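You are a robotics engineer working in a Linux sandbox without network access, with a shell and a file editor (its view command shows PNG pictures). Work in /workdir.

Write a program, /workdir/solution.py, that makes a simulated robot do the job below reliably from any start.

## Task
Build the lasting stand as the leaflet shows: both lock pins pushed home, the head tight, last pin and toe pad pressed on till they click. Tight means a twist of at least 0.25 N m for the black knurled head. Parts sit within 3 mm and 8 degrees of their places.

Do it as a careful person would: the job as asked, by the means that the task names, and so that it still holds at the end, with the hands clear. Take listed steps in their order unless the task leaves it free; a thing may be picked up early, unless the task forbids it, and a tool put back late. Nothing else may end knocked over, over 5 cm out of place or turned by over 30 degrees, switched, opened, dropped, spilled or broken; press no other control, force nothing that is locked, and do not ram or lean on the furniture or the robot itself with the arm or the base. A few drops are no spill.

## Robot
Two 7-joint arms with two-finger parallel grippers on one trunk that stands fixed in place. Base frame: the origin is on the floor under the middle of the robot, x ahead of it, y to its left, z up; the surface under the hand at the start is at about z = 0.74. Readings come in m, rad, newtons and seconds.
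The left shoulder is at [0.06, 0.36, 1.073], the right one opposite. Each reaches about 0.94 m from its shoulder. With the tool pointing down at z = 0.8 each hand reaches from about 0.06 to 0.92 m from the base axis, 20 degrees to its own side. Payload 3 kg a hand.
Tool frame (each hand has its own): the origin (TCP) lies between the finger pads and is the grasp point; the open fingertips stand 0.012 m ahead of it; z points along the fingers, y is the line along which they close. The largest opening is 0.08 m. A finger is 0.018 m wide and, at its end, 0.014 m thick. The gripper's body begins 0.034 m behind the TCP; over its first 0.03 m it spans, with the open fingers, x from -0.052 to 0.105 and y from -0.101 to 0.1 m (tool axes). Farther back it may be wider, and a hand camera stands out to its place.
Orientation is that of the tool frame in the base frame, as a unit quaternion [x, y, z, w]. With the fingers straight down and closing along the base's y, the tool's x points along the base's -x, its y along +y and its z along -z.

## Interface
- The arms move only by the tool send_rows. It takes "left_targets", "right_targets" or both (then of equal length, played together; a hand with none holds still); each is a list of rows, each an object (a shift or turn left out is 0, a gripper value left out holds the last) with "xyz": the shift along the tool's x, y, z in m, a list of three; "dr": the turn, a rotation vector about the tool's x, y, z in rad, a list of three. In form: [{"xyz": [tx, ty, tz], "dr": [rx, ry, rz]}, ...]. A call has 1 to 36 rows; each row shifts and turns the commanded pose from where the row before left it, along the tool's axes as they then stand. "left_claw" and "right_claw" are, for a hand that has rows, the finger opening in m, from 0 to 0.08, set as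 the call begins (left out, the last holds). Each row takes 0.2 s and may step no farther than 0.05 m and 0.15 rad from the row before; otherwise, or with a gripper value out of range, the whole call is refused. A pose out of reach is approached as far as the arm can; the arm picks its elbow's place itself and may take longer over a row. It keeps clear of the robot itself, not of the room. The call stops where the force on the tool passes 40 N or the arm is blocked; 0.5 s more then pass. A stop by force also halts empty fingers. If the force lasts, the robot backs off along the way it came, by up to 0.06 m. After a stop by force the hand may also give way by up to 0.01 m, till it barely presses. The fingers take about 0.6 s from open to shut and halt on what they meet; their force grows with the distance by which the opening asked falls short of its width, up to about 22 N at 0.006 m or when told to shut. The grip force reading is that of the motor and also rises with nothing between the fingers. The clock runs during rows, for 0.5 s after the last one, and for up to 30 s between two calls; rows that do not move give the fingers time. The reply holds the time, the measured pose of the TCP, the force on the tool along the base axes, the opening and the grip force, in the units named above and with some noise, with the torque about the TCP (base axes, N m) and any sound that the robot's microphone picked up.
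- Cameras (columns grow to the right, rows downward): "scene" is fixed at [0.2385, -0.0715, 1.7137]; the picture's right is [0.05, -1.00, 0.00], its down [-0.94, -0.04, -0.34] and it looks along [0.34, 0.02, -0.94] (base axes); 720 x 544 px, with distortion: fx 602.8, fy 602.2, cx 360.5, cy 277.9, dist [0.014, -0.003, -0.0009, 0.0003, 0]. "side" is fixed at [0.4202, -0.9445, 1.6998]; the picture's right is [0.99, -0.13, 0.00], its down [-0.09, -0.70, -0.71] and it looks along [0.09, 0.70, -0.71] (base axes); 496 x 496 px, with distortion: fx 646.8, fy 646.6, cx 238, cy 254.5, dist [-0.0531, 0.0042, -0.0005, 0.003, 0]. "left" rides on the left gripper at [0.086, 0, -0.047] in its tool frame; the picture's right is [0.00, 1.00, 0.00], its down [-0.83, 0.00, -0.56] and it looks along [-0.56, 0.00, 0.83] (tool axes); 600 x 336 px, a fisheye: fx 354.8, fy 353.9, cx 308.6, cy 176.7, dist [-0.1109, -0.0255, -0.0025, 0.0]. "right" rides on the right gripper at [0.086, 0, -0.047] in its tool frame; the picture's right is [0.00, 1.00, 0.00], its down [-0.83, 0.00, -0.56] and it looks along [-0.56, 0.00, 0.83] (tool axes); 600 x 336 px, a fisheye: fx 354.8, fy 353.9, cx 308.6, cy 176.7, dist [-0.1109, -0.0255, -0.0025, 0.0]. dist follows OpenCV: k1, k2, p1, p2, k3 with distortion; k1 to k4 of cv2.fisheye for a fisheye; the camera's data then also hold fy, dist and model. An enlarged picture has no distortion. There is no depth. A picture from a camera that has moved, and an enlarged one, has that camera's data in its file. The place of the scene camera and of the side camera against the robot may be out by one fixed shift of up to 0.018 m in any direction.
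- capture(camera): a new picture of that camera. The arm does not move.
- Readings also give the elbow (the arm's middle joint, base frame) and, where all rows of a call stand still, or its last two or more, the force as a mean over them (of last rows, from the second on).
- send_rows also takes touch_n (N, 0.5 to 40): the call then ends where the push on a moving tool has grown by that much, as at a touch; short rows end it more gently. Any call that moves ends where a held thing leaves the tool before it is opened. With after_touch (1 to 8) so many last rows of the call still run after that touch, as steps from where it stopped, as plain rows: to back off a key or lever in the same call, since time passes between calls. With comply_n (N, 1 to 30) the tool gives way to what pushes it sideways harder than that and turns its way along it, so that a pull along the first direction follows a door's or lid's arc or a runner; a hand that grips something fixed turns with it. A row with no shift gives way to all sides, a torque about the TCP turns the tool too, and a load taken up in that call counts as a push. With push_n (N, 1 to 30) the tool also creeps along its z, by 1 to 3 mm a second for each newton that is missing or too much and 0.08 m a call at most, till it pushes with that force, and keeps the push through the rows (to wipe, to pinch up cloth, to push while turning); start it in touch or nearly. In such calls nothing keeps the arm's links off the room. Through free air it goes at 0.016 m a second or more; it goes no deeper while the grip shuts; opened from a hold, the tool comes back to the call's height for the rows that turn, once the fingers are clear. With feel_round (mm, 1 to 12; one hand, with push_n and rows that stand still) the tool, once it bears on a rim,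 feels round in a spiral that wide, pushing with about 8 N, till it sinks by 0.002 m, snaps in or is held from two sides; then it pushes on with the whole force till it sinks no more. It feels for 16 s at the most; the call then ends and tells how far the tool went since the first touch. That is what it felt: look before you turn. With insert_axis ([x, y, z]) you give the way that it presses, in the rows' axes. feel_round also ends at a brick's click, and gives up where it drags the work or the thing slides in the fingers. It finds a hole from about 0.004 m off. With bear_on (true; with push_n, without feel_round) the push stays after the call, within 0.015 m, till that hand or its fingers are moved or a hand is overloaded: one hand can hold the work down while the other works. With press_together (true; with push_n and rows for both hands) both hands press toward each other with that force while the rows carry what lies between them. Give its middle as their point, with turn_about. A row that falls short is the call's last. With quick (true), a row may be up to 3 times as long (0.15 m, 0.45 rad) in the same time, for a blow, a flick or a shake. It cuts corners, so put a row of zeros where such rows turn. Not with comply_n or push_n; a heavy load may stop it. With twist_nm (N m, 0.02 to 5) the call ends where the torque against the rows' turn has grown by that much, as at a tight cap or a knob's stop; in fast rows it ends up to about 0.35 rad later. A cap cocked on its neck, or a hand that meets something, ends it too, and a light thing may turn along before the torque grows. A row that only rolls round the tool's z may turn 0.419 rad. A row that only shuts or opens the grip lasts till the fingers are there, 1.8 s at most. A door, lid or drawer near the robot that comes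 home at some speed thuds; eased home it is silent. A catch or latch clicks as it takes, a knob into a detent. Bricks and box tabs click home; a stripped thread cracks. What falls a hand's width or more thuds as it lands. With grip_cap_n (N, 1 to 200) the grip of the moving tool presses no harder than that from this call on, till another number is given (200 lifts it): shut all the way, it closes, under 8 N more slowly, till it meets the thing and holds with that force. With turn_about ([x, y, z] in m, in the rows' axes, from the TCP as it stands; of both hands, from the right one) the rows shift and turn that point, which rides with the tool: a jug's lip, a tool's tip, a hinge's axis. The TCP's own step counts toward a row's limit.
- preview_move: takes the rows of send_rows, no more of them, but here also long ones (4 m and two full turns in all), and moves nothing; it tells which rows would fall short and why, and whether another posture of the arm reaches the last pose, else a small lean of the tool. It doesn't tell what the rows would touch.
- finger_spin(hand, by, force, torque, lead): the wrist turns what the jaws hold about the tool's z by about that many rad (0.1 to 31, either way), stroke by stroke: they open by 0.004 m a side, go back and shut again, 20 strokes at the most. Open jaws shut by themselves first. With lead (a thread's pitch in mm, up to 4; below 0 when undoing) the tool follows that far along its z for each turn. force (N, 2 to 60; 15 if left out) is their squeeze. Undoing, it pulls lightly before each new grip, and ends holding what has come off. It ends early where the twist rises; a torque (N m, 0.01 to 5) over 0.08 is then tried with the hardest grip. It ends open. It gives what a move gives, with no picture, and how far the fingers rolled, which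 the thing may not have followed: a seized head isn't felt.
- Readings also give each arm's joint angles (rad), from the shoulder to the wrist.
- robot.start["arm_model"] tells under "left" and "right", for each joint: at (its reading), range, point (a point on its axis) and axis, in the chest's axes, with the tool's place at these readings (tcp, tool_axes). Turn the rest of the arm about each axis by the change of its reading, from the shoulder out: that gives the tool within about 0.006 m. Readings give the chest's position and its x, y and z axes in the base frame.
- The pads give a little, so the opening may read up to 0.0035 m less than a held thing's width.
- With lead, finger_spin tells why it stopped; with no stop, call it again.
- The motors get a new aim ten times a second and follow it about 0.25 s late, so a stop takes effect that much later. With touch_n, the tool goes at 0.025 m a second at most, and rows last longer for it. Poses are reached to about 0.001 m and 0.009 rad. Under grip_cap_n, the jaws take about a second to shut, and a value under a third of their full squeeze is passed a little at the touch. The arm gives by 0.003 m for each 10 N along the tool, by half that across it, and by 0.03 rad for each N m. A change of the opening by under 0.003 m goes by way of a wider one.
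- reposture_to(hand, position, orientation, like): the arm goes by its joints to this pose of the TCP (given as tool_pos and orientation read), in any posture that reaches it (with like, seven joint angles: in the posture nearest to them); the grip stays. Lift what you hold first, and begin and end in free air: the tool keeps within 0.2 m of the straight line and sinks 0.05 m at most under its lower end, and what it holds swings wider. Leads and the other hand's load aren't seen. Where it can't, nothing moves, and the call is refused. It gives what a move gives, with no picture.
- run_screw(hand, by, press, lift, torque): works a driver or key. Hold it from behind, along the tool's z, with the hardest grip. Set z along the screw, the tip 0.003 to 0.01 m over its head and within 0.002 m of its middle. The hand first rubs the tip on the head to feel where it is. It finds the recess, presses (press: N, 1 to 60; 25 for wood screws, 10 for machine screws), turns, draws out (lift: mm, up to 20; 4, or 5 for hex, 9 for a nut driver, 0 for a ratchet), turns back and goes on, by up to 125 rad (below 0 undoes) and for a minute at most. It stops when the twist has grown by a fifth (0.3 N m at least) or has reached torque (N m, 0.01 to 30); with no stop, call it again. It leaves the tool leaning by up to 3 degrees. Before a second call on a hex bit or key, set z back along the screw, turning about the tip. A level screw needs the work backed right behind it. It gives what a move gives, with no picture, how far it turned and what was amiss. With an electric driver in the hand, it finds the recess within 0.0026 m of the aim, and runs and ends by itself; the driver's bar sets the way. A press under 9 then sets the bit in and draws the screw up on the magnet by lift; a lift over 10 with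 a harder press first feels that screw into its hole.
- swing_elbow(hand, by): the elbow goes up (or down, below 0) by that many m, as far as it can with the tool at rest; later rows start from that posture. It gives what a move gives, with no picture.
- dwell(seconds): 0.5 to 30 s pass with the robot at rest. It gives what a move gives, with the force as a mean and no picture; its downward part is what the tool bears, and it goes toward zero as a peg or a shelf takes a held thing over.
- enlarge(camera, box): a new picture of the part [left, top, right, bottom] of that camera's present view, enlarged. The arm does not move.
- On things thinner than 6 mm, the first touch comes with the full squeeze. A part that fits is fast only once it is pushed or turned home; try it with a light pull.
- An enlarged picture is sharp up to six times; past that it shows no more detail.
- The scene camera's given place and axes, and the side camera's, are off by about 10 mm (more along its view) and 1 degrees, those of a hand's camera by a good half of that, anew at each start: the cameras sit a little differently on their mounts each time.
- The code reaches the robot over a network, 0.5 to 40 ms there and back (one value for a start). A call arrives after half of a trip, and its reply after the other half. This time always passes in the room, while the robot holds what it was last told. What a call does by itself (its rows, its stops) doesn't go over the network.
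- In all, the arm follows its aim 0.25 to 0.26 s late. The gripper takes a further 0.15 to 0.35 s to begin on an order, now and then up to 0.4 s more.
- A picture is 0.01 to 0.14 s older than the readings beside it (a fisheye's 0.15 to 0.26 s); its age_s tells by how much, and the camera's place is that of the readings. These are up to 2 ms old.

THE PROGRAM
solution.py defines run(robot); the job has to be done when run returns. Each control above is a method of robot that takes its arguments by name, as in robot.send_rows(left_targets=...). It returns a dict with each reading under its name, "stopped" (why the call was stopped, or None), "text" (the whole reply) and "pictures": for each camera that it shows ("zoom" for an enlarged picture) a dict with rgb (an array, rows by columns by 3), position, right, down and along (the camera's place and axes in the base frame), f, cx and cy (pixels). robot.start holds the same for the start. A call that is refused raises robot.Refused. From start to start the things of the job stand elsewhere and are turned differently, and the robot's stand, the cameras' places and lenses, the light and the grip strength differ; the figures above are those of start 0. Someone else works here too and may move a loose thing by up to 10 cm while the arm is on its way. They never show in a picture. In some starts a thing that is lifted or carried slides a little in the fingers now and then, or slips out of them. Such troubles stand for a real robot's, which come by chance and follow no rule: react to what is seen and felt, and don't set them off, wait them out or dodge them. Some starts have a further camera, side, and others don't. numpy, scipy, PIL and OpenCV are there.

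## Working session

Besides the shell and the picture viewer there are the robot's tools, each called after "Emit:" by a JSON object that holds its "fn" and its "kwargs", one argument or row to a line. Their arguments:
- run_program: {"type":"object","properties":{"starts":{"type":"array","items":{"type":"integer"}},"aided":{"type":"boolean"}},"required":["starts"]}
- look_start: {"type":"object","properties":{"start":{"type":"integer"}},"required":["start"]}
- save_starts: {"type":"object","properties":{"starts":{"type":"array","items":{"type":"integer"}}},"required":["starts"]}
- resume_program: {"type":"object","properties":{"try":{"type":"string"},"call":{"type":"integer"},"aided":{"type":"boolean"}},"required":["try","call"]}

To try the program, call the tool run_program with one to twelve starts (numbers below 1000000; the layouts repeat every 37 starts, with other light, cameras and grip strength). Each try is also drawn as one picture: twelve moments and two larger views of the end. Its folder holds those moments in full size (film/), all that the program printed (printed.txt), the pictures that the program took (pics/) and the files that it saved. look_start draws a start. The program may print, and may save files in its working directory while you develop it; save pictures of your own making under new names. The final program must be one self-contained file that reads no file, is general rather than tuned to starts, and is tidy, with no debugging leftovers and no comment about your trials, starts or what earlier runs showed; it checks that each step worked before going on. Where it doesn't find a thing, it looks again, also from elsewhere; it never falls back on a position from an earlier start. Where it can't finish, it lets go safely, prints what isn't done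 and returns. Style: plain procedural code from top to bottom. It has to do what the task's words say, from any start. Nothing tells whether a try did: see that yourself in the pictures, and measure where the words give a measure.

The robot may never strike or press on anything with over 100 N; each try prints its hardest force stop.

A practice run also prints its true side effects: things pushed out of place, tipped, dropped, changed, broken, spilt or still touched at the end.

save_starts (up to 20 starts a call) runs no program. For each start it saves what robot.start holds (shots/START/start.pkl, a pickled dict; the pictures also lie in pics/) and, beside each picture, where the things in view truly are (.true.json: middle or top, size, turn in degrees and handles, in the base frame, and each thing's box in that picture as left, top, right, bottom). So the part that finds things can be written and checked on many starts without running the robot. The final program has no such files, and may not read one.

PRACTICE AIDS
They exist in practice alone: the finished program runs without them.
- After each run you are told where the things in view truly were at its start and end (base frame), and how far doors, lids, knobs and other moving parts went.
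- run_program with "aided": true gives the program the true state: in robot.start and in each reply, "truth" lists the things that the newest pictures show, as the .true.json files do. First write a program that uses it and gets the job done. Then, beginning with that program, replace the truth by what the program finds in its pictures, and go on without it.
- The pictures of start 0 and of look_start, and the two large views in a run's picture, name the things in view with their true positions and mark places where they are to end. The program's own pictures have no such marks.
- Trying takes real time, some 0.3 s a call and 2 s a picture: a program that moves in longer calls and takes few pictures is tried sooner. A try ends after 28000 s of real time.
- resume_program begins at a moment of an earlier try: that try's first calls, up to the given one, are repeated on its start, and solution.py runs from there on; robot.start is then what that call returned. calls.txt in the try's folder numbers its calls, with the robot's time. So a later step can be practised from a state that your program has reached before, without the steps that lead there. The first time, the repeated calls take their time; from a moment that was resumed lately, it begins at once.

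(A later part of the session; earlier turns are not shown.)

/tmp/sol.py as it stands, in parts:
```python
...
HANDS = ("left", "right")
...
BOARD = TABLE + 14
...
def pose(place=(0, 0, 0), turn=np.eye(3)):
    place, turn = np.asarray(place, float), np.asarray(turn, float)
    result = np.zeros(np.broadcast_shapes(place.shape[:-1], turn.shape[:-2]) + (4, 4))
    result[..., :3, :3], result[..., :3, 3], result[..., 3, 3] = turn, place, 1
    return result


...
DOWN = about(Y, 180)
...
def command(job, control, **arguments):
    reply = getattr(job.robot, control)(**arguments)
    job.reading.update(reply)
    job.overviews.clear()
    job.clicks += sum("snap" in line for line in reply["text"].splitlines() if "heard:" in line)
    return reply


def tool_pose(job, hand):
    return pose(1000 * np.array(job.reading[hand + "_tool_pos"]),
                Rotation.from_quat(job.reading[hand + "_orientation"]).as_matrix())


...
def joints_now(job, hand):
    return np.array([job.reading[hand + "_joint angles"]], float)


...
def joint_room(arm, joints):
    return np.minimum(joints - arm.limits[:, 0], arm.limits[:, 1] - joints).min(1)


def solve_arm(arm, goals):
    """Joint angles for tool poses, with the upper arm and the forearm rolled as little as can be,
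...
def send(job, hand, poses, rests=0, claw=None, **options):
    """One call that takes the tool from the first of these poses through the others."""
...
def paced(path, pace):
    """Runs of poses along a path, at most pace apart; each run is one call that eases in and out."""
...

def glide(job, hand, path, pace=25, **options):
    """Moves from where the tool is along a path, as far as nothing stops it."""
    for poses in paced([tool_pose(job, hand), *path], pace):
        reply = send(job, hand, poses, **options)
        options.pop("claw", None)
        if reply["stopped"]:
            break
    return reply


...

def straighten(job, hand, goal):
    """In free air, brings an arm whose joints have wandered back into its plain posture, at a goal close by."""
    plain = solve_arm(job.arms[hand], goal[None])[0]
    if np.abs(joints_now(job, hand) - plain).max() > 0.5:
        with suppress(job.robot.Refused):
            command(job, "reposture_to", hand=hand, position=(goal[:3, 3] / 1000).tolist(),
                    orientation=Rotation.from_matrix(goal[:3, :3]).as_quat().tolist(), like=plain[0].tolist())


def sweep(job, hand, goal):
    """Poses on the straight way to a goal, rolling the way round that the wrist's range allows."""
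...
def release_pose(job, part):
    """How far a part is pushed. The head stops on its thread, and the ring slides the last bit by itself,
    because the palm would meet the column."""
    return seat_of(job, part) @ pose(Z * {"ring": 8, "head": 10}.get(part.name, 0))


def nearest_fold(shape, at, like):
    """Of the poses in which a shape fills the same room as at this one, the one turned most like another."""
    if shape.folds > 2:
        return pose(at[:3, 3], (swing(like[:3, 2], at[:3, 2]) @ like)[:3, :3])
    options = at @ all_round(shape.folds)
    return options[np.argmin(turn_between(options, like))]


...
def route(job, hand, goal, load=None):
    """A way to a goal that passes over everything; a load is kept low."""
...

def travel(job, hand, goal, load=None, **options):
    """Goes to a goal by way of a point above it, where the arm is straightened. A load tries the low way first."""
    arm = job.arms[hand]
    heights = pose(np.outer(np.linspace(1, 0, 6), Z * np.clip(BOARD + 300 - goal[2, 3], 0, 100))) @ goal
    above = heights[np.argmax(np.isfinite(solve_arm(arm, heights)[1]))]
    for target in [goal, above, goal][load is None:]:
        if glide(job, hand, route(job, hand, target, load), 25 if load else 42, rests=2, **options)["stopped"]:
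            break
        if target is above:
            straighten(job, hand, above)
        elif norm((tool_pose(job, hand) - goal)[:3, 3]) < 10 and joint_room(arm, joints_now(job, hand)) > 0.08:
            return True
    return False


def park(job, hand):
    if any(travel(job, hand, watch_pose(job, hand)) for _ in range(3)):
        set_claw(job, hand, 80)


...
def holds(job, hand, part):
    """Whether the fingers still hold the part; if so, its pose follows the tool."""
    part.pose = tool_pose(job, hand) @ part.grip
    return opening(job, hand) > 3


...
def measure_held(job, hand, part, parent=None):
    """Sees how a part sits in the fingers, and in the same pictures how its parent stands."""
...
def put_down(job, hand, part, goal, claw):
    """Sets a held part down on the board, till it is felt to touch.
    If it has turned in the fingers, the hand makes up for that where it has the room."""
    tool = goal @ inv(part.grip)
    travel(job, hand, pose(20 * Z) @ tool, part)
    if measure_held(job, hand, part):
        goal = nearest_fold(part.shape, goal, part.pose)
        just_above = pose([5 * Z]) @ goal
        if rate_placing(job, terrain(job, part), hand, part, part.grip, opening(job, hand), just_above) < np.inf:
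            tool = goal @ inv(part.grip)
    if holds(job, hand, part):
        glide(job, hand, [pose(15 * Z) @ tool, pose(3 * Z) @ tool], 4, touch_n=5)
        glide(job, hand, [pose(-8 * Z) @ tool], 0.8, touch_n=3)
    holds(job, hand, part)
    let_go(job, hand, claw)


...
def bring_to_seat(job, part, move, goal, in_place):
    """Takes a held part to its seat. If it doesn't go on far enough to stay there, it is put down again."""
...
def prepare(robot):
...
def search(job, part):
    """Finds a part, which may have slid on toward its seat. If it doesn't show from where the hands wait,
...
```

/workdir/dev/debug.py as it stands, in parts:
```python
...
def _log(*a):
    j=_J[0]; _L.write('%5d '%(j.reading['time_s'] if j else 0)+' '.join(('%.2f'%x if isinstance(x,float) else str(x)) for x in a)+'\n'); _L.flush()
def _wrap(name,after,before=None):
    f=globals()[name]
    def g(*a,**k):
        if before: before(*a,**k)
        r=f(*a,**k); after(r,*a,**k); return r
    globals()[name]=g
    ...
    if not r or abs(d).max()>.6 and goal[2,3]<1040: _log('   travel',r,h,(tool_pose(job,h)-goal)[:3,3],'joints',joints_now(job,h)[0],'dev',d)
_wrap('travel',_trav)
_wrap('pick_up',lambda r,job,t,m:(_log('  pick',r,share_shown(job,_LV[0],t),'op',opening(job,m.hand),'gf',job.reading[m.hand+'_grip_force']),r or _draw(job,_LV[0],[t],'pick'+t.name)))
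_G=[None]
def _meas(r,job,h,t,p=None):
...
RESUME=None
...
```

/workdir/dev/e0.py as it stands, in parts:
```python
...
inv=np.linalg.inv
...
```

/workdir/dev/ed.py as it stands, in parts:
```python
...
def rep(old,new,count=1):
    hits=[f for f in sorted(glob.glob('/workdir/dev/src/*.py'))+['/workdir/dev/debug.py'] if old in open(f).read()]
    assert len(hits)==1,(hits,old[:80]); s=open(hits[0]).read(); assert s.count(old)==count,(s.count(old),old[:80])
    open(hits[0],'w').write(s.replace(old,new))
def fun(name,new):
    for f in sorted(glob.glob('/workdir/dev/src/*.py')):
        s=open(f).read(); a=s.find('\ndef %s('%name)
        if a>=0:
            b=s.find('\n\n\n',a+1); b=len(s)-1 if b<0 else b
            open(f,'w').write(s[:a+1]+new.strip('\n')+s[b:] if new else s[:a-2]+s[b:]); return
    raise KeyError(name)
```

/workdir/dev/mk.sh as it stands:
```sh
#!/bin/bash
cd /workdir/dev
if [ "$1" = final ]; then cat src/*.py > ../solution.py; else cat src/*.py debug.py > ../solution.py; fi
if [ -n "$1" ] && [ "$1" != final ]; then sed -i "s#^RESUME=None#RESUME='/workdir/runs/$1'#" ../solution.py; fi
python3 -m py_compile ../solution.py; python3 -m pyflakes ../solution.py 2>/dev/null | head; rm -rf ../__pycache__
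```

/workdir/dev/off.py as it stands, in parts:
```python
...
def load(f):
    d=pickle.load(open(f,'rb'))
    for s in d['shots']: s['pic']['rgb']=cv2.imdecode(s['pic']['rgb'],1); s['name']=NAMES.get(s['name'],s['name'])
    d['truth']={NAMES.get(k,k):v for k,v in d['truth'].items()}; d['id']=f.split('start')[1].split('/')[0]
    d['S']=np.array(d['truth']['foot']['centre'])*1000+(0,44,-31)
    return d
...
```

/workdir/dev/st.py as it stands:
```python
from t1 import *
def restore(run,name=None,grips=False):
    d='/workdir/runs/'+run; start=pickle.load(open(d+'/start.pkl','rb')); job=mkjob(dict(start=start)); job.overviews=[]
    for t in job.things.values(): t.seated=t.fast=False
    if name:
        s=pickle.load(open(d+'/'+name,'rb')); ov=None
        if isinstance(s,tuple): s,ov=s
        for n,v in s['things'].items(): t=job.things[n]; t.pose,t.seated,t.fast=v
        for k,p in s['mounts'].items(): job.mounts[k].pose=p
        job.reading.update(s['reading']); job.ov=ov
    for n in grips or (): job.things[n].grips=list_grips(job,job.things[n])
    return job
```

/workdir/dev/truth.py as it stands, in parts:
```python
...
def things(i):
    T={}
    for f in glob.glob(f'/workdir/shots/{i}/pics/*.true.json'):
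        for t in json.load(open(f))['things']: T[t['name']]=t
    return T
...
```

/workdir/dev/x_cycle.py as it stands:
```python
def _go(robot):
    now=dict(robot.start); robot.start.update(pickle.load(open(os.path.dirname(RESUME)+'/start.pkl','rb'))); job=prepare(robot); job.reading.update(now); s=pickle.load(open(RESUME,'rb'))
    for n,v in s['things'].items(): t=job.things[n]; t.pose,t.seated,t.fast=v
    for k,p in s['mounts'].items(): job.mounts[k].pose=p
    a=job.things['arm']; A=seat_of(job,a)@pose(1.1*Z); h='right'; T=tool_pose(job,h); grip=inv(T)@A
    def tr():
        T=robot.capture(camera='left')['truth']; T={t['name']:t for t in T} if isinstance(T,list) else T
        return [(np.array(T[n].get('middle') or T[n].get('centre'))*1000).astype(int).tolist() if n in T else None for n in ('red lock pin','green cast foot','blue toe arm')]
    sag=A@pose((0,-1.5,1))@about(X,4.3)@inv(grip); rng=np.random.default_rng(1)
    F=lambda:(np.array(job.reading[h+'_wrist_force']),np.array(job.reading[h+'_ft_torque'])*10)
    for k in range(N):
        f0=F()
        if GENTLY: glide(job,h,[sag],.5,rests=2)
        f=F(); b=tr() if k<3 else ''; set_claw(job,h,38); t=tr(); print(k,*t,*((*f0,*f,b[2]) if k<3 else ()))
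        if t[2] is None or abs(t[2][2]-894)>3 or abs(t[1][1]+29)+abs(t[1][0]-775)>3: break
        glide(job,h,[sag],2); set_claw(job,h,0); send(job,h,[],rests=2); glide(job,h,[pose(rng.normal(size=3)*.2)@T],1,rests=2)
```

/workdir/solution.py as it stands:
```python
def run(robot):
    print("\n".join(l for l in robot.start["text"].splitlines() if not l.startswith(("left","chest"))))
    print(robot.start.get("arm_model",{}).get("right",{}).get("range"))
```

```bash
cd /workdir && dev/mk.sh 051_start182/st_0855.pkl && cat >> solution.py <<'EOF'
def _go(robot):
    now=dict(robot.start); robot.start.update(pickle.load(open(os.path.dirname(RESUME)+'/start.pkl','rb'))); job=prepare(robot); job.reading.update(now); s=pickle.load(open(RESUME,'rb'))
    for n,v in s['things'].items(): t=job.things[n]; t.pose,t.seated,t.fast=v
    h='right'
    print("\n".join(l for l in now["text"].splitlines() if not l.startswith(("left","chest"))))
    goal=tool_pose(job,h); plain=solve_arm(job.arms[h],goal[None])[0]; print(plain)
    try:
        r=command(job,"reposture_to",hand=h,position=(goal[:3,3]/1000).tolist(),orientation=Rotation.from_matrix(goal[:3,:3]).as_quat().tolist(),like=plain[0].tolist())
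        print(r['right_joint angles'])
    except robot.Refused as e: print('refused',e)
EOF
grep -h -E "travel" runs/04[28]_*/log.txt runs/051*/log.txt | awk '{print}' | grep -E "travel False|joints \[ ?-?[12]\.[5-9]|joints \[ ?-?2" | cut -c1-200 | head -30; grep -c -i refus runs/04[28]_*/log.txt runs/050*/calls.txt | grep -v ":0"
```

```text
  159    travel False right [-0.  -0.7  0.2] joints [-0.5  0.5  0.9  2.5 -1.9  0.6  2.1] dev [-1.9  0.   1.6 -0.2 -2.2  0.9  1.5]
  259    travel False left [-43.8  84.1 -58.3] joints [-0.   0.5  0.3  1.9 -0.1  0.7 -1.4] dev [-0.3 -0.1  0.2  0.3 -0.1 -0.2 -0. ]
  549    travel True right [-0.1  1.5  0.4] joints [ 1.7  1.2 -1.   2.   0.6  0.4  1.1] dev [ 0.2  0.3 -0.2 -0.   0.8  0.1 -0.6]
  212    travel True left [-1.7  0.4  0.4] joints [ 1.5  0.7 -1.1  2.5 -0.8 -0.3  1.6] dev [ 0.2  0.2 -0.5 -0.1 -1.1 -0.   1.1]
  171    travel False right [ 1.2 -0.4  0.9] joints [ 0.4  0.4 -0.   2.3 -1.7  0.2  2.1] dev [-0.8 -0.2  0.6 -0.2 -1.9  0.4  1.5]
  168    travel False right [1.  1.  1.3] joints [ 1.2  0.5 -0.6  2.4 -1.4  0.1  2.1] dev [-0.4 -0.1  0.2 -0.2 -1.6  0.2  1.3]
  192    travel True right [ 0.1 -1.  -0.3] joints [ 1.6  0.6 -0.9  2.5 -0.6 -0.2  1.4] dev [ 0.   0.  -0.2 -0.  -0.8 -0.   0.7]
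  215    travel True right [ 0.6  0.4 -0.5] joints [-1.7 -0.8  2.6  1.9 -0.3  0.3  1.3] dev [-3.2 -1.6  3.2 -0.  -0.   0.   0. ]
  436    travel False left [-76.5  83.4 -43.1] joints [ 0.2  0.   0.1  2.5  0.5  0.5 -1.7] dev [-0.1 -0.1 -0.   0.3  0.1 -0.1 -0.2]
  887    travel True left [-1.2 -2.2  0.1] joints [-1.6 -1.   2.5  1.5 -0.   0.5 -1.9] dev [-3.  -1.9  3.  -0.   0.3 -0.  -0.2]
  898    travel True left [-0.3  0.  -0.7] joints [-1.5 -0.6  2.4  2.  -0.1  0.3 -2. ] dev [-2.9 -1.1  2.9  0.   0.3 -0.1 -0.2]
  113    travel True right [-0.1 -1.1 -1.4] joints [ 1.6  1.1 -0.9  1.8  0.5  0.4 -2.2] dev [ 0.3  0.2 -0.3 -0.   0.8  0.  -0.5]
  205    travel False right [-0.6 -0.7 -0.2] joints [ 0.9  0.5 -0.4  2.3 -1.5  0.1  2. ] dev [-0.5 -0.1  0.3 -0.2 -1.6  0.3  1.3]
  487    travel True right [-1.4  0.   1.8] joints [ 1.8  1.  -0.8  1.9  0.7  0.3  0.6] dev [ 0.3  0.2 -0.3 -0.   0.9  0.1 -0.6]
  343    travel False left [ 0.3  0.9 -1.1] joints [-0.1  0.5  0.2  2.1 -0.4  0.6  2. ] dev [-0.3  0.   0.3 -0.  -0.3  0.   0.2]
  376    travel False left [-17.3  24.    9.3] joints [ 0.   0.9  0.6  1.2 -0.4  1.2 -0.6] dev [-0.4 -0.   0.5  0.2 -0.4 -0.   0.6]
  120    travel False left [ 17.2 187.2 -31.3] joints [ 0.1  0.4  0.1  2.  -0.1  0.7 -0.8] dev [-0.4 -0.1  0.1  0.3 -0.1 -0.2 -1.4]
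  401    travel False left [-22.1 165.3 -70.1] joints [ 0.1  0.4  0.2  2.1 -0.1  0.6  0.7] dev [-0.4 -0.1  0.2  0.4 -0.1 -0.3  1.8]
  866    travel True left [-0.4 -2.3 -0.5] joints [-1.6 -1.1  2.5  1.4 -0.   0.5 -1.8] dev [-3.  -2.1  3.   0.   0.3 -0.  -0.1]
  877    travel True left [ 0.2 -1.3 -0.3] joints [-1.6 -0.7  2.4  1.9 -0.2  0.3 -2. ] dev [-3.  -1.3  3.   0.   0.3 -0.  -0.2]
  916    travel True left [1.2 1.1 1.4] joints [-1.5 -1.   2.5  1.5  0.1  0.5 -2.2] dev [-3.  -2.   2.9  0.   0.3 -0.  -0.2]
  928    travel True left [-1.2  1.8  0.8] joints [-1.9 -0.7  2.5  1.4  0.4  1.1 -2.6] dev [-2.7 -1.4  2.5  0.   0.5  0.  -0.2]
  974    travel True left [0.9 1.5 0.5] joints [ 1.5  0.7 -0.8  1.9 -0.9  0.2 -1.3] dev [-0.2 -0.2  0.2 -0.1 -0.8  0.1  0.6]
  159    travel True right [ 0.3 -0.6  0.1] joints [ 1.5  0.6 -0.9  2.5 -0.6 -0.2  1.4] dev [ 0.1  0.  -0.2 -0.  -0.8 -0.   0.7]
  799    travel True left [-0.9  0.4  1.2] joints [ 1.5  0.4 -1.   2.   0.2  0.5  0.5] dev [ 0.8  0.2 -0.8  0.   0.6 -0.  -0.4]
  162    travel False left [14.7 51.1  7.8] joints [ 0.1  0.4  0.3  1.9 -0.1  0.9 -0.1] dev [-0.4 -0.   0.3  0.  -0.2  0.  -0.6]
  471    travel False right [  91.7 -213.   -58.9] joints [ 0.4  0.6 -0.1  1.6  0.1  0.9 -2.1] dev [-0.2  0.  -0.1  0.1  0.1 -0.1 -2.2]
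  828    travel True left [-0.2 -0.9  0.4] joints [ 1.6  0.7 -0.9  2.1 -0.8  0.2 -1.5] dev [-0.2 -0.2  0.1 -0.1 -0.7  0.1  0.5]
  436    travel True right [-0.2 -1.4 -0.8] joints [ 1.6  1.  -0.9  2.   0.3  0.4  1.2] dev [ 0.2  0.2 -0.2  0.   0.6 -0.  -0.4]
  872    travel True left [1.3 2.  0.6] joints [-1.6 -1.4  2.3  1.2  0.   0.5 -1.8] dev [-3.  -2.7  2.9  0.   0.4 -0.  -0.2]
```

Emit:
{"fn": "resume_program", "kwargs": {
  "try": "050_start182",
  "call": 461
}}

```text
start 182: the program ran to its end; ended at 762 s after 1 calls; force stops 0; side effects: none; picture: runs/055_start182/film.png
truly, at the start (base frame, m): steel column middle [0.647, 0.274, 0.823], turned 144.0 degrees; red lock pin middle [0.675, -0.12, 0.765], turned -90.0 degrees; yellow tack holder middle [0.84, 0.396, 0.765], turned 80.0 degrees; brass height ring middle [0.756, 0.238, 0.76], turned -100.0 degrees; blue toe arm middle [0.619, 0.092, 0.775], turned 58.0 degrees; square toe post middle [0.84, -0.13, 0.801], turned -90.0 degrees; white lock pin middle [0.67, -0.19, 0.765], turned -90.0 degrees; black knurled head middle [0.933, -0.265, 0.758], turned -88.0 degrees; steel last pin middle [0.84, -0.23, 0.792], turned -90.0 degrees; rubber toe pad middle [0.679, -0.255, 0.763], turned 116.0 degrees; black heel top piece middle [0.857, -0.357, 0.759], turned 0.0 degrees; stand kit board middle [0.755, 0.07, 0.759], turned -90.0 degrees; green cast foot middle [0.775, 0.071, 0.785], turned -90.0 degrees; orange heel lift middle [0.853, -0.438, 0.758], turned 0.0 degrees; left-foot cork filler middle [0.964, -0.356, 0.757], turned 0.0 degrees
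truly, at the end (base frame, m): steel column middle [0.775, 0.115, 0.846], turned 89.0 degrees; red lock pin middle [0.756, 0.116, 0.799], turned -91.0 degrees; yellow tack holder middle [0.776, 0.151, 0.868], turned -91.0 degrees; brass height ring middle [0.775, 0.114, 0.872], turned 131.0 degrees; blue toe arm middle [0.773, 0.041, 0.898], turned -92.0 degrees; square toe post middle [0.84, -0.13, 0.801], turned -90.0 degrees; white lock pin middle [0.67, -0.19, 0.765], turned -90.0 degrees; black knurled head middle [0.775, 0.114, 0.916], turned -120.0 degrees; steel last pin middle [0.84, -0.23, 0.792], turned -90.0 degrees; rubber toe pad middle [0.679, -0.255, 0.763], turned 116.0 degrees; black heel top piece middle [0.857, -0.357, 0.759], turned 0.0 degrees; left-foot cork filler middle [0.964, -0.356, 0.757], turned 0.0 degrees; orange heel lift middle [0.853, -0.438, 0.758], turned 0.0 degrees; cream heel lift middle [0.933, -0.438, 0.758], turned 0.0 degrees; left-foot parts board middle [0.975, -0.456, 0.747], turned -90.0 degrees; red heel lift middle [1.018, -0.438, 0.758], turned 0.0 degrees
time_s: 756.4
right_tool_pos: [0.8295, -0.249, 0.9431]
right_orientation: [-0.497, 0.84, 0.11, 0.188]
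right_wrist_force: [0.2, 1.0, 1.0]
right_mean force: [-0.06, 0.26, 0.15]
right_ft_torque: [-0.01, 0.02, 0.02]
right_opening: 0.0254
right_grip_force: 0.0
right_joint angles: [2.628, -0.944, -2.299, 1.393, -0.375, 0.798, -0.843]
right_elbow: [0.3402, -0.4461, 1.2138]
right joints allow a turn about the tool's z of: [3.142, -2.967]
[[-0.1  0.8  0.3  1.4  0.3  0.8 -1.2]]
refused it found no way there; nothing moved
```

```bash
cd /workdir/dev && cat ed.py && cat > e9.py <<'EOF'
from ed import *
fun('glide','''def glide(job, hand, path, pace=25, **options):
    """Moves from where the tool is along a path, as far as nothing stops it and the arm can follow."""
    for poses in paced([tool_pose(job, hand), *path], pace):
        reply = send(job, hand, poses, **options)
        options.pop("claw", None)
        if reply["stopped"] or norm((tool_pose(job, hand) - poses[-1])[:3, 3]) > 25:
            break
    return reply
''')
fun('straighten','''def straighten(job, hand, goal):
    """In free air, brings an arm whose joints have wandered back into its plain posture, at a goal close by.
    Tells whether the shoulder then faces the right way."""
    plain = solve_arm(job.arms[hand], goal[None])[0]
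    if np.abs(joints_now(job, hand) - plain).max() > 0.5:
        with suppress(job.robot.Refused):
            command(job, "reposture_to", hand=hand, position=(goal[:3, 3] / 1000).tolist(),
                    orientation=Rotation.from_matrix(goal[:3, :3]).as_quat().tolist(), like=plain[0].tolist())
    return abs(joints_now(job, hand) - plain)[0, 0] < 1.5
''')
rep('''def travel(job, hand, goal, load=None, **options):''','''def unwind(job, hand, load):
    """A shoulder that has turned half round can only be turned back where the upper arm stands nearly upright."""
    ahead = pose((620, job.arms[hand].points[0, 1], BOARD + 330)) @ DOWN
    if not glide(job, hand, route(job, hand, ahead, load), rests=2)["stopped"]:
        straighten(job, hand, ahead)


def travel(job, hand, goal, load=None, **options):''')
rep('''        if target is above:
            straighten(job, hand, above)
        elif norm((tool_pose(job, hand) - goal)[:3, 3]) < 10 and joint_room(arm, joints_now(job, hand)) > 0.08:
            return True
''','''        if target is above:
            if not straighten(job, hand, above):
                unwind(job, hand, load)
        elif norm((tool_pose(job, hand) - goal)[:3, 3]) < 10 and joint_room(arm, joints_now(job, hand)) > 0.08:
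            return True
''')
rep('''    tool = goal @ inv(part.grip)
    travel(job, hand, pose(20 * Z) @ tool, part)
    if measure_held''','''    tool = goal @ inv(part.grip)
    for _ in range(2):
        if travel(job, hand, pose(20 * Z) @ tool, part) or not holds(job, hand, part):
            break
    if measure_held''')
rep('''        glide(job, hand, [pose(-8 * Z) @ tool], 0.8, touch_n=3)
''','''        reached = tool_pose(job, hand)
        glide(job, hand, [pose((tool[2, 3] - 8 - reached[2, 3]) * Z) @ reached], 0.8, touch_n=3)
''')
EOF
python3 e9.py && cat off.py | head -8 && python3 - <<'EOF'
import sys; sys.path.insert(0,'/workdir/dev')
from st import *
job=restore('051_start182','st_0855.pkl')
for h in HANDS:
  for x in (560,590,620,650,680):
    print(h,x,solve_arm(job.arms[h],(pose((x,job.arms[h].points[0,1],BOARD+330))@DOWN)[None]))
EOF
grep -l -E "dev \[ ?-?[23]\.[0-9]? +-[12]" /workdir/runs/04[28]_*/log.txt /workdir/runs/036_*/log.txt
```

```text
import glob
def rep(old,new,count=1):
    hits=[f for f in sorted(glob.glob('/workdir/dev/src/*.py'))+['/workdir/dev/debug.py'] if old in open(f).read()]
    assert len(hits)==1,(hits,old[:80]); s=open(hits[0]).read(); assert s.count(old)==count,(s.count(old),old[:80])
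    open(hits[0],'w').write(s.replace(old,new))
def fun(name,new):
    for f in sorted(glob.glob('/workdir/dev/src/*.py')):
        s=open(f).read(); a=s.find('\ndef %s('%name)
        if a>=0:
            b=s.find('\n\n\n',a+1); b=len(s)-1 if b<0 else b
            open(f,'w').write(s[:a+1]+new.strip('\n')+s[b:] if new else s[:a-2]+s[b:]); return
    raise KeyError(name)
import glob,pickle,sys,time,types,os
import numpy as np,cv2
np.set_printoptions(precision=2,suppress=True,linewidth=170)
def build():
    return ''.join(open(f).read() for f in sorted(glob.glob('/workdir/dev/src/*.py')))
open('/tmp/sol%d'%os.getpid(),'w').write(build()); os.rename('/tmp/sol%d'%os.getpid(),'/tmp/sol.py'); sys.dont_write_bytecode=True; sys.path.insert(0,'/tmp')
import sol
from sol import *
left 560 (array([[ 0.  , -0.15, -0.  ,  2.21,  0.  ,  1.08,  0.  ]]), array([0.]))
left 590 (array([[ 0.  , -0.06, -0.  ,  2.11,  0.  ,  1.1 ,  0.  ]]), array([0.]))
left 620 (array([[0.  , 0.03, 0.  , 2.  , 0.  , 1.11, 0.  ]]), array([0.]))
left 650 (array([[0.  , 0.12, 0.  , 1.89, 0.  , 1.14, 0.  ]]), array([0.]))
left 680 (array([[0.  , 0.21, 0.  , 1.76, 0.  , 1.17, 0.  ]]), array([0.]))
right 560 (array([[-0.  , -0.15,  0.  ,  2.21, -0.  ,  1.08, -0.  ]]), array([0.]))
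right 590 (array([[-0.  , -0.06,  0.  ,  2.11, -0.  ,  1.1 , -0.  ]]), array([0.]))
right 620 (array([[-0.  ,  0.03, -0.  ,  2.  , -0.  ,  1.11, -0.  ]]), array([0.]))
right 650 (array([[-0.  ,  0.12, -0.  ,  1.89, -0.  ,  1.14, -0.  ]]), array([0.]))
right 680 (array([[-0.  ,  0.21, -0.  ,  1.76, -0.  ,  1.17, -0.  ]]), array([0.]))
/workdir/runs/042_start163/log.txt
/workdir/runs/042_start164/log.txt
/workdir/runs/048_start167/log.txt
/workdir/runs/048_start174/log.txt
/workdir/runs/048_start178/log.txt
/workdir/runs/036_start135/log.txt
/workdir/runs/036_start148/log.txt
/workdir/runs/036_start150/log.txt
/workdir/runs/036_start153/log.txt
/workdir/runs/036_start155/log.txt
```

```bash
cd /workdir && sed -i 's/ahead = pose((620, /ahead = pose((660, /' dev/src/f_handling.py && python3 - <<'EOF'
p='/workdir/dev/debug.py'; s=open(p).read()
s=s.replace("_wrap('travel',_trav)\n","_wrap('travel',_trav)\n_wrap('unwind',lambda r,job,h,l:_log('  UNWOUND',h,joints_now(job,h)[0]),lambda job,h,l:_log('  UNWIND',h,joints_now(job,h)[0],'load' if l else ''))\n")
open(p,'w').write(s)
EOF
cat dev/lg2.py; dev/mk.sh 051_start182/st_0855.pkl; touch dev/STOP_post
```

```text
# only the moves that were not plain
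import sys,re,glob,os
from lg import brief
for d in sorted(glob.glob('/workdir/runs/%s*'%sys.argv[1])):
    print('==',os.path.basename(d))
    for l in brief(d).split('\n'):
        n=len(re.findall(r'\d\d \d\d\[',l)); odd=re.search('SLIP|FAIL|False|HELD|LOST|ASIDE|NO PLAN|inspect|thud|limit|CRASH|NOT HOME|locate|fixture|block',l) or l.count('finger')>3
        if odd or n>5: print(re.sub(r'\|[RW] \[[^]]*\] \d\d','',l))
        elif 'PRESS' in l or 'DOWN' in l or 'NOT' in l: print(' '.join(l.split()[:3]),*re.findall(r'DOWN|PRESS|NOT . \[\S+|(?<=True\|). \[\S+',l))
```

Emit:
{"fn": "resume_program", "kwargs": {
  "try": "050_start182",
  "call": 461
}}

```text
start 182: the program ran to its end; ended at 818 s after 46 calls; force stops 0; side effects: none; picture: runs/056_start182/film.png
truly, at the start (base frame, m): steel column middle [0.647, 0.274, 0.823], turned 144.0 degrees; red lock pin middle [0.675, -0.12, 0.765], turned -90.0 degrees; yellow tack holder middle [0.84, 0.396, 0.765], turned 80.0 degrees; brass height ring middle [0.756, 0.238, 0.76], turned -100.0 degrees; blue toe arm middle [0.619, 0.092, 0.775], turned 58.0 degrees; square toe post middle [0.84, -0.13, 0.801], turned -90.0 degrees; white lock pin middle [0.67, -0.19, 0.765], turned -90.0 degrees; black knurled head middle [0.933, -0.265, 0.758], turned -88.0 degrees; steel last pin middle [0.84, -0.23, 0.792], turned -90.0 degrees; rubber toe pad middle [0.679, -0.255, 0.763], turned 116.0 degrees; black heel top piece middle [0.857, -0.357, 0.759], turned 0.0 degrees; stand kit board middle [0.755, 0.07, 0.759], turned -90.0 degrees; green cast foot middle [0.775, 0.071, 0.785], turned -90.0 degrees; orange heel lift middle [0.853, -0.438, 0.758], turned 0.0 degrees; left-foot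 cork filler middle [0.964, -0.356, 0.757], turned 0.0 degrees
truly, at the end (base frame, m): steel column middle [0.775, 0.115, 0.846], turned 90.0 degrees; red lock pin middle [0.756, 0.116, 0.799], turned -91.0 degrees; yellow tack holder middle [0.775, 0.151, 0.868], turned -90.0 degrees; brass height ring middle [0.775, 0.114, 0.872], turned 132.0 degrees; blue toe arm middle [0.773, 0.041, 0.898], turned -92.0 degrees; square toe post middle [0.84, -0.13, 0.801], turned -90.0 degrees; white lock pin middle [0.67, -0.19, 0.765], turned -90.0 degrees; black knurled head middle [0.775, 0.114, 0.916], turned -119.0 degrees; steel last pin middle [0.775, 0.113, 0.95], turned -136.0 degrees; rubber toe pad middle [0.679, -0.255, 0.763], turned 116.0 degrees
```

```bash
cd /workdir && cut -c1-200 runs/056_start182/log.txt
```

```text
  756 locate last pin [  64 -346   40] z[0. 0. 1.] 0.66
  756 PLAN last pin right seat [ 1.3  2.2 38.4] w10 -24>-24 [16. 16.]
  766   UNWIND right [ 2.6 -1.  -2.3  1.3 -0.4  0.9 -0.9] 
  774      repost r  None F [-0.7 -0.5 -0.2] op 25.4 
  774   UNWOUND right [ 0.   0.1 -0.   1.8  0.   1.2 -0. ]
  783   pick True 0.80 op 9.40 gf 20.40
  790   held sh 0.83 0.84 slid [1.1 0.3 0.8] [-0.   0.1 -0.1] off [21.2  2.6  1.2] F [ 1.3 -0.7 -0.8]
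  794   held sh 0.82 0.83 slid [ 0.1  0.  -0. ] [ 0.1 -0.1 -0. ] off [13.1  0.1  0.3] F [ 0.  -1.  -0.6]
  796      send_r r 5.00 stopped in row 9 (right hand F [-0.4  0.6  0.9] op 9.4 
  796   held sh 0.78 0.82 slid [ 0.  -0.  -0.1] [-0.1  0.6  0. ] off [6.6 0.1 0.5] F [-0.4  0.6  0.9]
  804      send_r r 19 None heard: snap F [ 1.2  0.2 13.5] op 9.4 
  804   held sh 0.73 0.82 slid [-0.4  0.   0.3] [ 0.2  0.1 -0.1] off [0.  0.1 0.3] F [ 1.2  0.2 13.5]
  817 locate last pin [  0  -3 197] z[0.  0.1 1. ] 0.73
  817 HOME last pin [0.  0.1 0.6] 0.88 True real 75
  817 HOME red pin [1.2 1.1 2.5] 0.82 False real 77
```

```bash
cd /workdir && dev/mk.sh 051_start182/st_0855.pkl && python3 - <<'EOF'
s=open('/workdir/solution.py').read()
s=s.replace("    for k,p in s['mounts'].items(): job.mounts[k].pose=p\n","""    for k,p in s['mounts'].items(): job.mounts[k].pose=p
    t=job.things['last pin']; t.pose=pose((796,11,966-27)); t.grip=inv(tool_pose(job,'right'))@t.pose; measure_held(job,'right',t)
    goal=nearest_fold(t.shape,release_pose(job,t),t.pose)
    bring_to_seat(job,t,Record(hand='right',place=goal@inv(t.grip),claws=[26,26],width=10),goal,False); t.grip=None; park(job,'right'); search(job,t)
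""")
open('/workdir/solution.py','w').write(s)
EOF
```

```text
(no output)
```

Emit:
{"fn": "resume_program", "kwargs": {
  "try": "050_start182",
  "call": 468
}}

```text
start 182: the program ran to its end; ended at 821 s after 35 calls; force stops 0; side effects: none; picture: runs/057_start182/film.png
truly, at the start (base frame, m): steel column middle [0.647, 0.274, 0.823], turned 144.0 degrees; red lock pin middle [0.675, -0.12, 0.765], turned -90.0 degrees; yellow tack holder middle [0.84, 0.396, 0.765], turned 80.0 degrees; brass height ring middle [0.756, 0.238, 0.76], turned -100.0 degrees; blue toe arm middle [0.619, 0.092, 0.775], turned 58.0 degrees; square toe post middle [0.84, -0.13, 0.801], turned -90.0 degrees; white lock pin middle [0.67, -0.19, 0.765], turned -90.0 degrees; black knurled head middle [0.933, -0.265, 0.758], turned -88.0 degrees; steel last pin middle [0.84, -0.23, 0.792], turned -90.0 degrees; rubber toe pad middle [0.679, -0.255, 0.763], turned 116.0 degrees; black heel top piece middle [0.857, -0.357, 0.759], turned 0.0 degrees; stand kit board middle [0.755, 0.07, 0.759], turned -90.0 degrees; green cast foot middle [0.775, 0.071, 0.785], turned -90.0 degrees; orange heel lift middle [0.853, -0.438, 0.758], turned 0.0 degrees; left-foot cork filler middle [0.964, -0.356, 0.757], turned 0.0 degrees
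truly, at the end (base frame, m): steel column middle [0.775, 0.115, 0.846], turned 89.0 degrees; red lock pin middle [0.756, 0.116, 0.799], turned -91.0 degrees; yellow tack holder middle [0.776, 0.151, 0.868], turned -91.0 degrees; brass height ring middle [0.775, 0.114, 0.872], turned 131.0 degrees; blue toe arm middle [0.773, 0.041, 0.898], turned -92.0 degrees; square toe post middle [0.84, -0.13, 0.801], turned -90.0 degrees; white lock pin middle [0.67, -0.19, 0.765], turned -90.0 degrees; black knurled head middle [0.775, 0.114, 0.916], turned -120.0 degrees; steel last pin middle [0.775, 0.113, 0.95], turned -109.0 degrees; rubber toe pad middle [0.679, -0.255, 0.763], turned 116.0 degrees
```

```bash
cd /workdir && cut -c1-200 runs/057_start182/log.txt
```

```text
  769   held sh 0.82  slid [ 0.5  0.7 -0.9] [-0.  0.  0.] off  F [ 1.6 -0.5 -0.1]
  776   UNWIND right [ 2.9 -1.5 -1.6  1.2 -1.5  1.2  0.2] load
  785      repost r  None F [ 0.4 -0.8 -1. ] op 9.3 
  785   UNWOUND right [ 0.1  0.2 -0.1  1.8  0.   1.2 -0. ]
  791   held sh 0.83 0.85 slid [ 0.6  0.1 -0.6] [-0.6  0.3  0.3] off [24.  1.  1.] F [ 0.3  0.2 -0.4]
  796   held sh 0.82 0.83 slid [-0.1 -0.1 -0. ] [0.1 0.  0. ] off [13.   0.3  0.4] F [ 0.5 -0.3 -0.1]
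  799      send_r r 5.00 stopped in row 9 (right hand F [ 0.1  0.4 -0.2] op 9.3 
  799   held sh 0.78 0.83 slid [-0.1  0.   0.2] [-0.1  0.3  0.1] off [6.1 0.2 0.2] F [ 0.1  0.4 -0.2]
  806      send_r r 19 None heard: snap F [-3.6 -0.5 13.6] op 9.3 
  806   held sh 0.76 0.78 slid [-0.5 -0.   0.3] [ 0.   0.1 -0.1] off [0.1 0.4 0.5] F [-3.6 -0.5 13.6]
  819 locate last pin [  0  -3 197] z[0.  0.1 1. ] 0.67
  819 HOME last pin [-0.   0.3  0.6] 0.88 True real 77
  819 HOME red pin [1.1 0.9 2.4] 0.82 False real 80
```

```bash
cd /workdir && rm -f dev/STOP_* && sed -i "s/'SLIP|FAIL|/'UNWIND|SLIP|FAIL|/" dev/lg2.py && dev/mk.sh && cp -r dev/src dev/src_058
```

```text
(no output)
```

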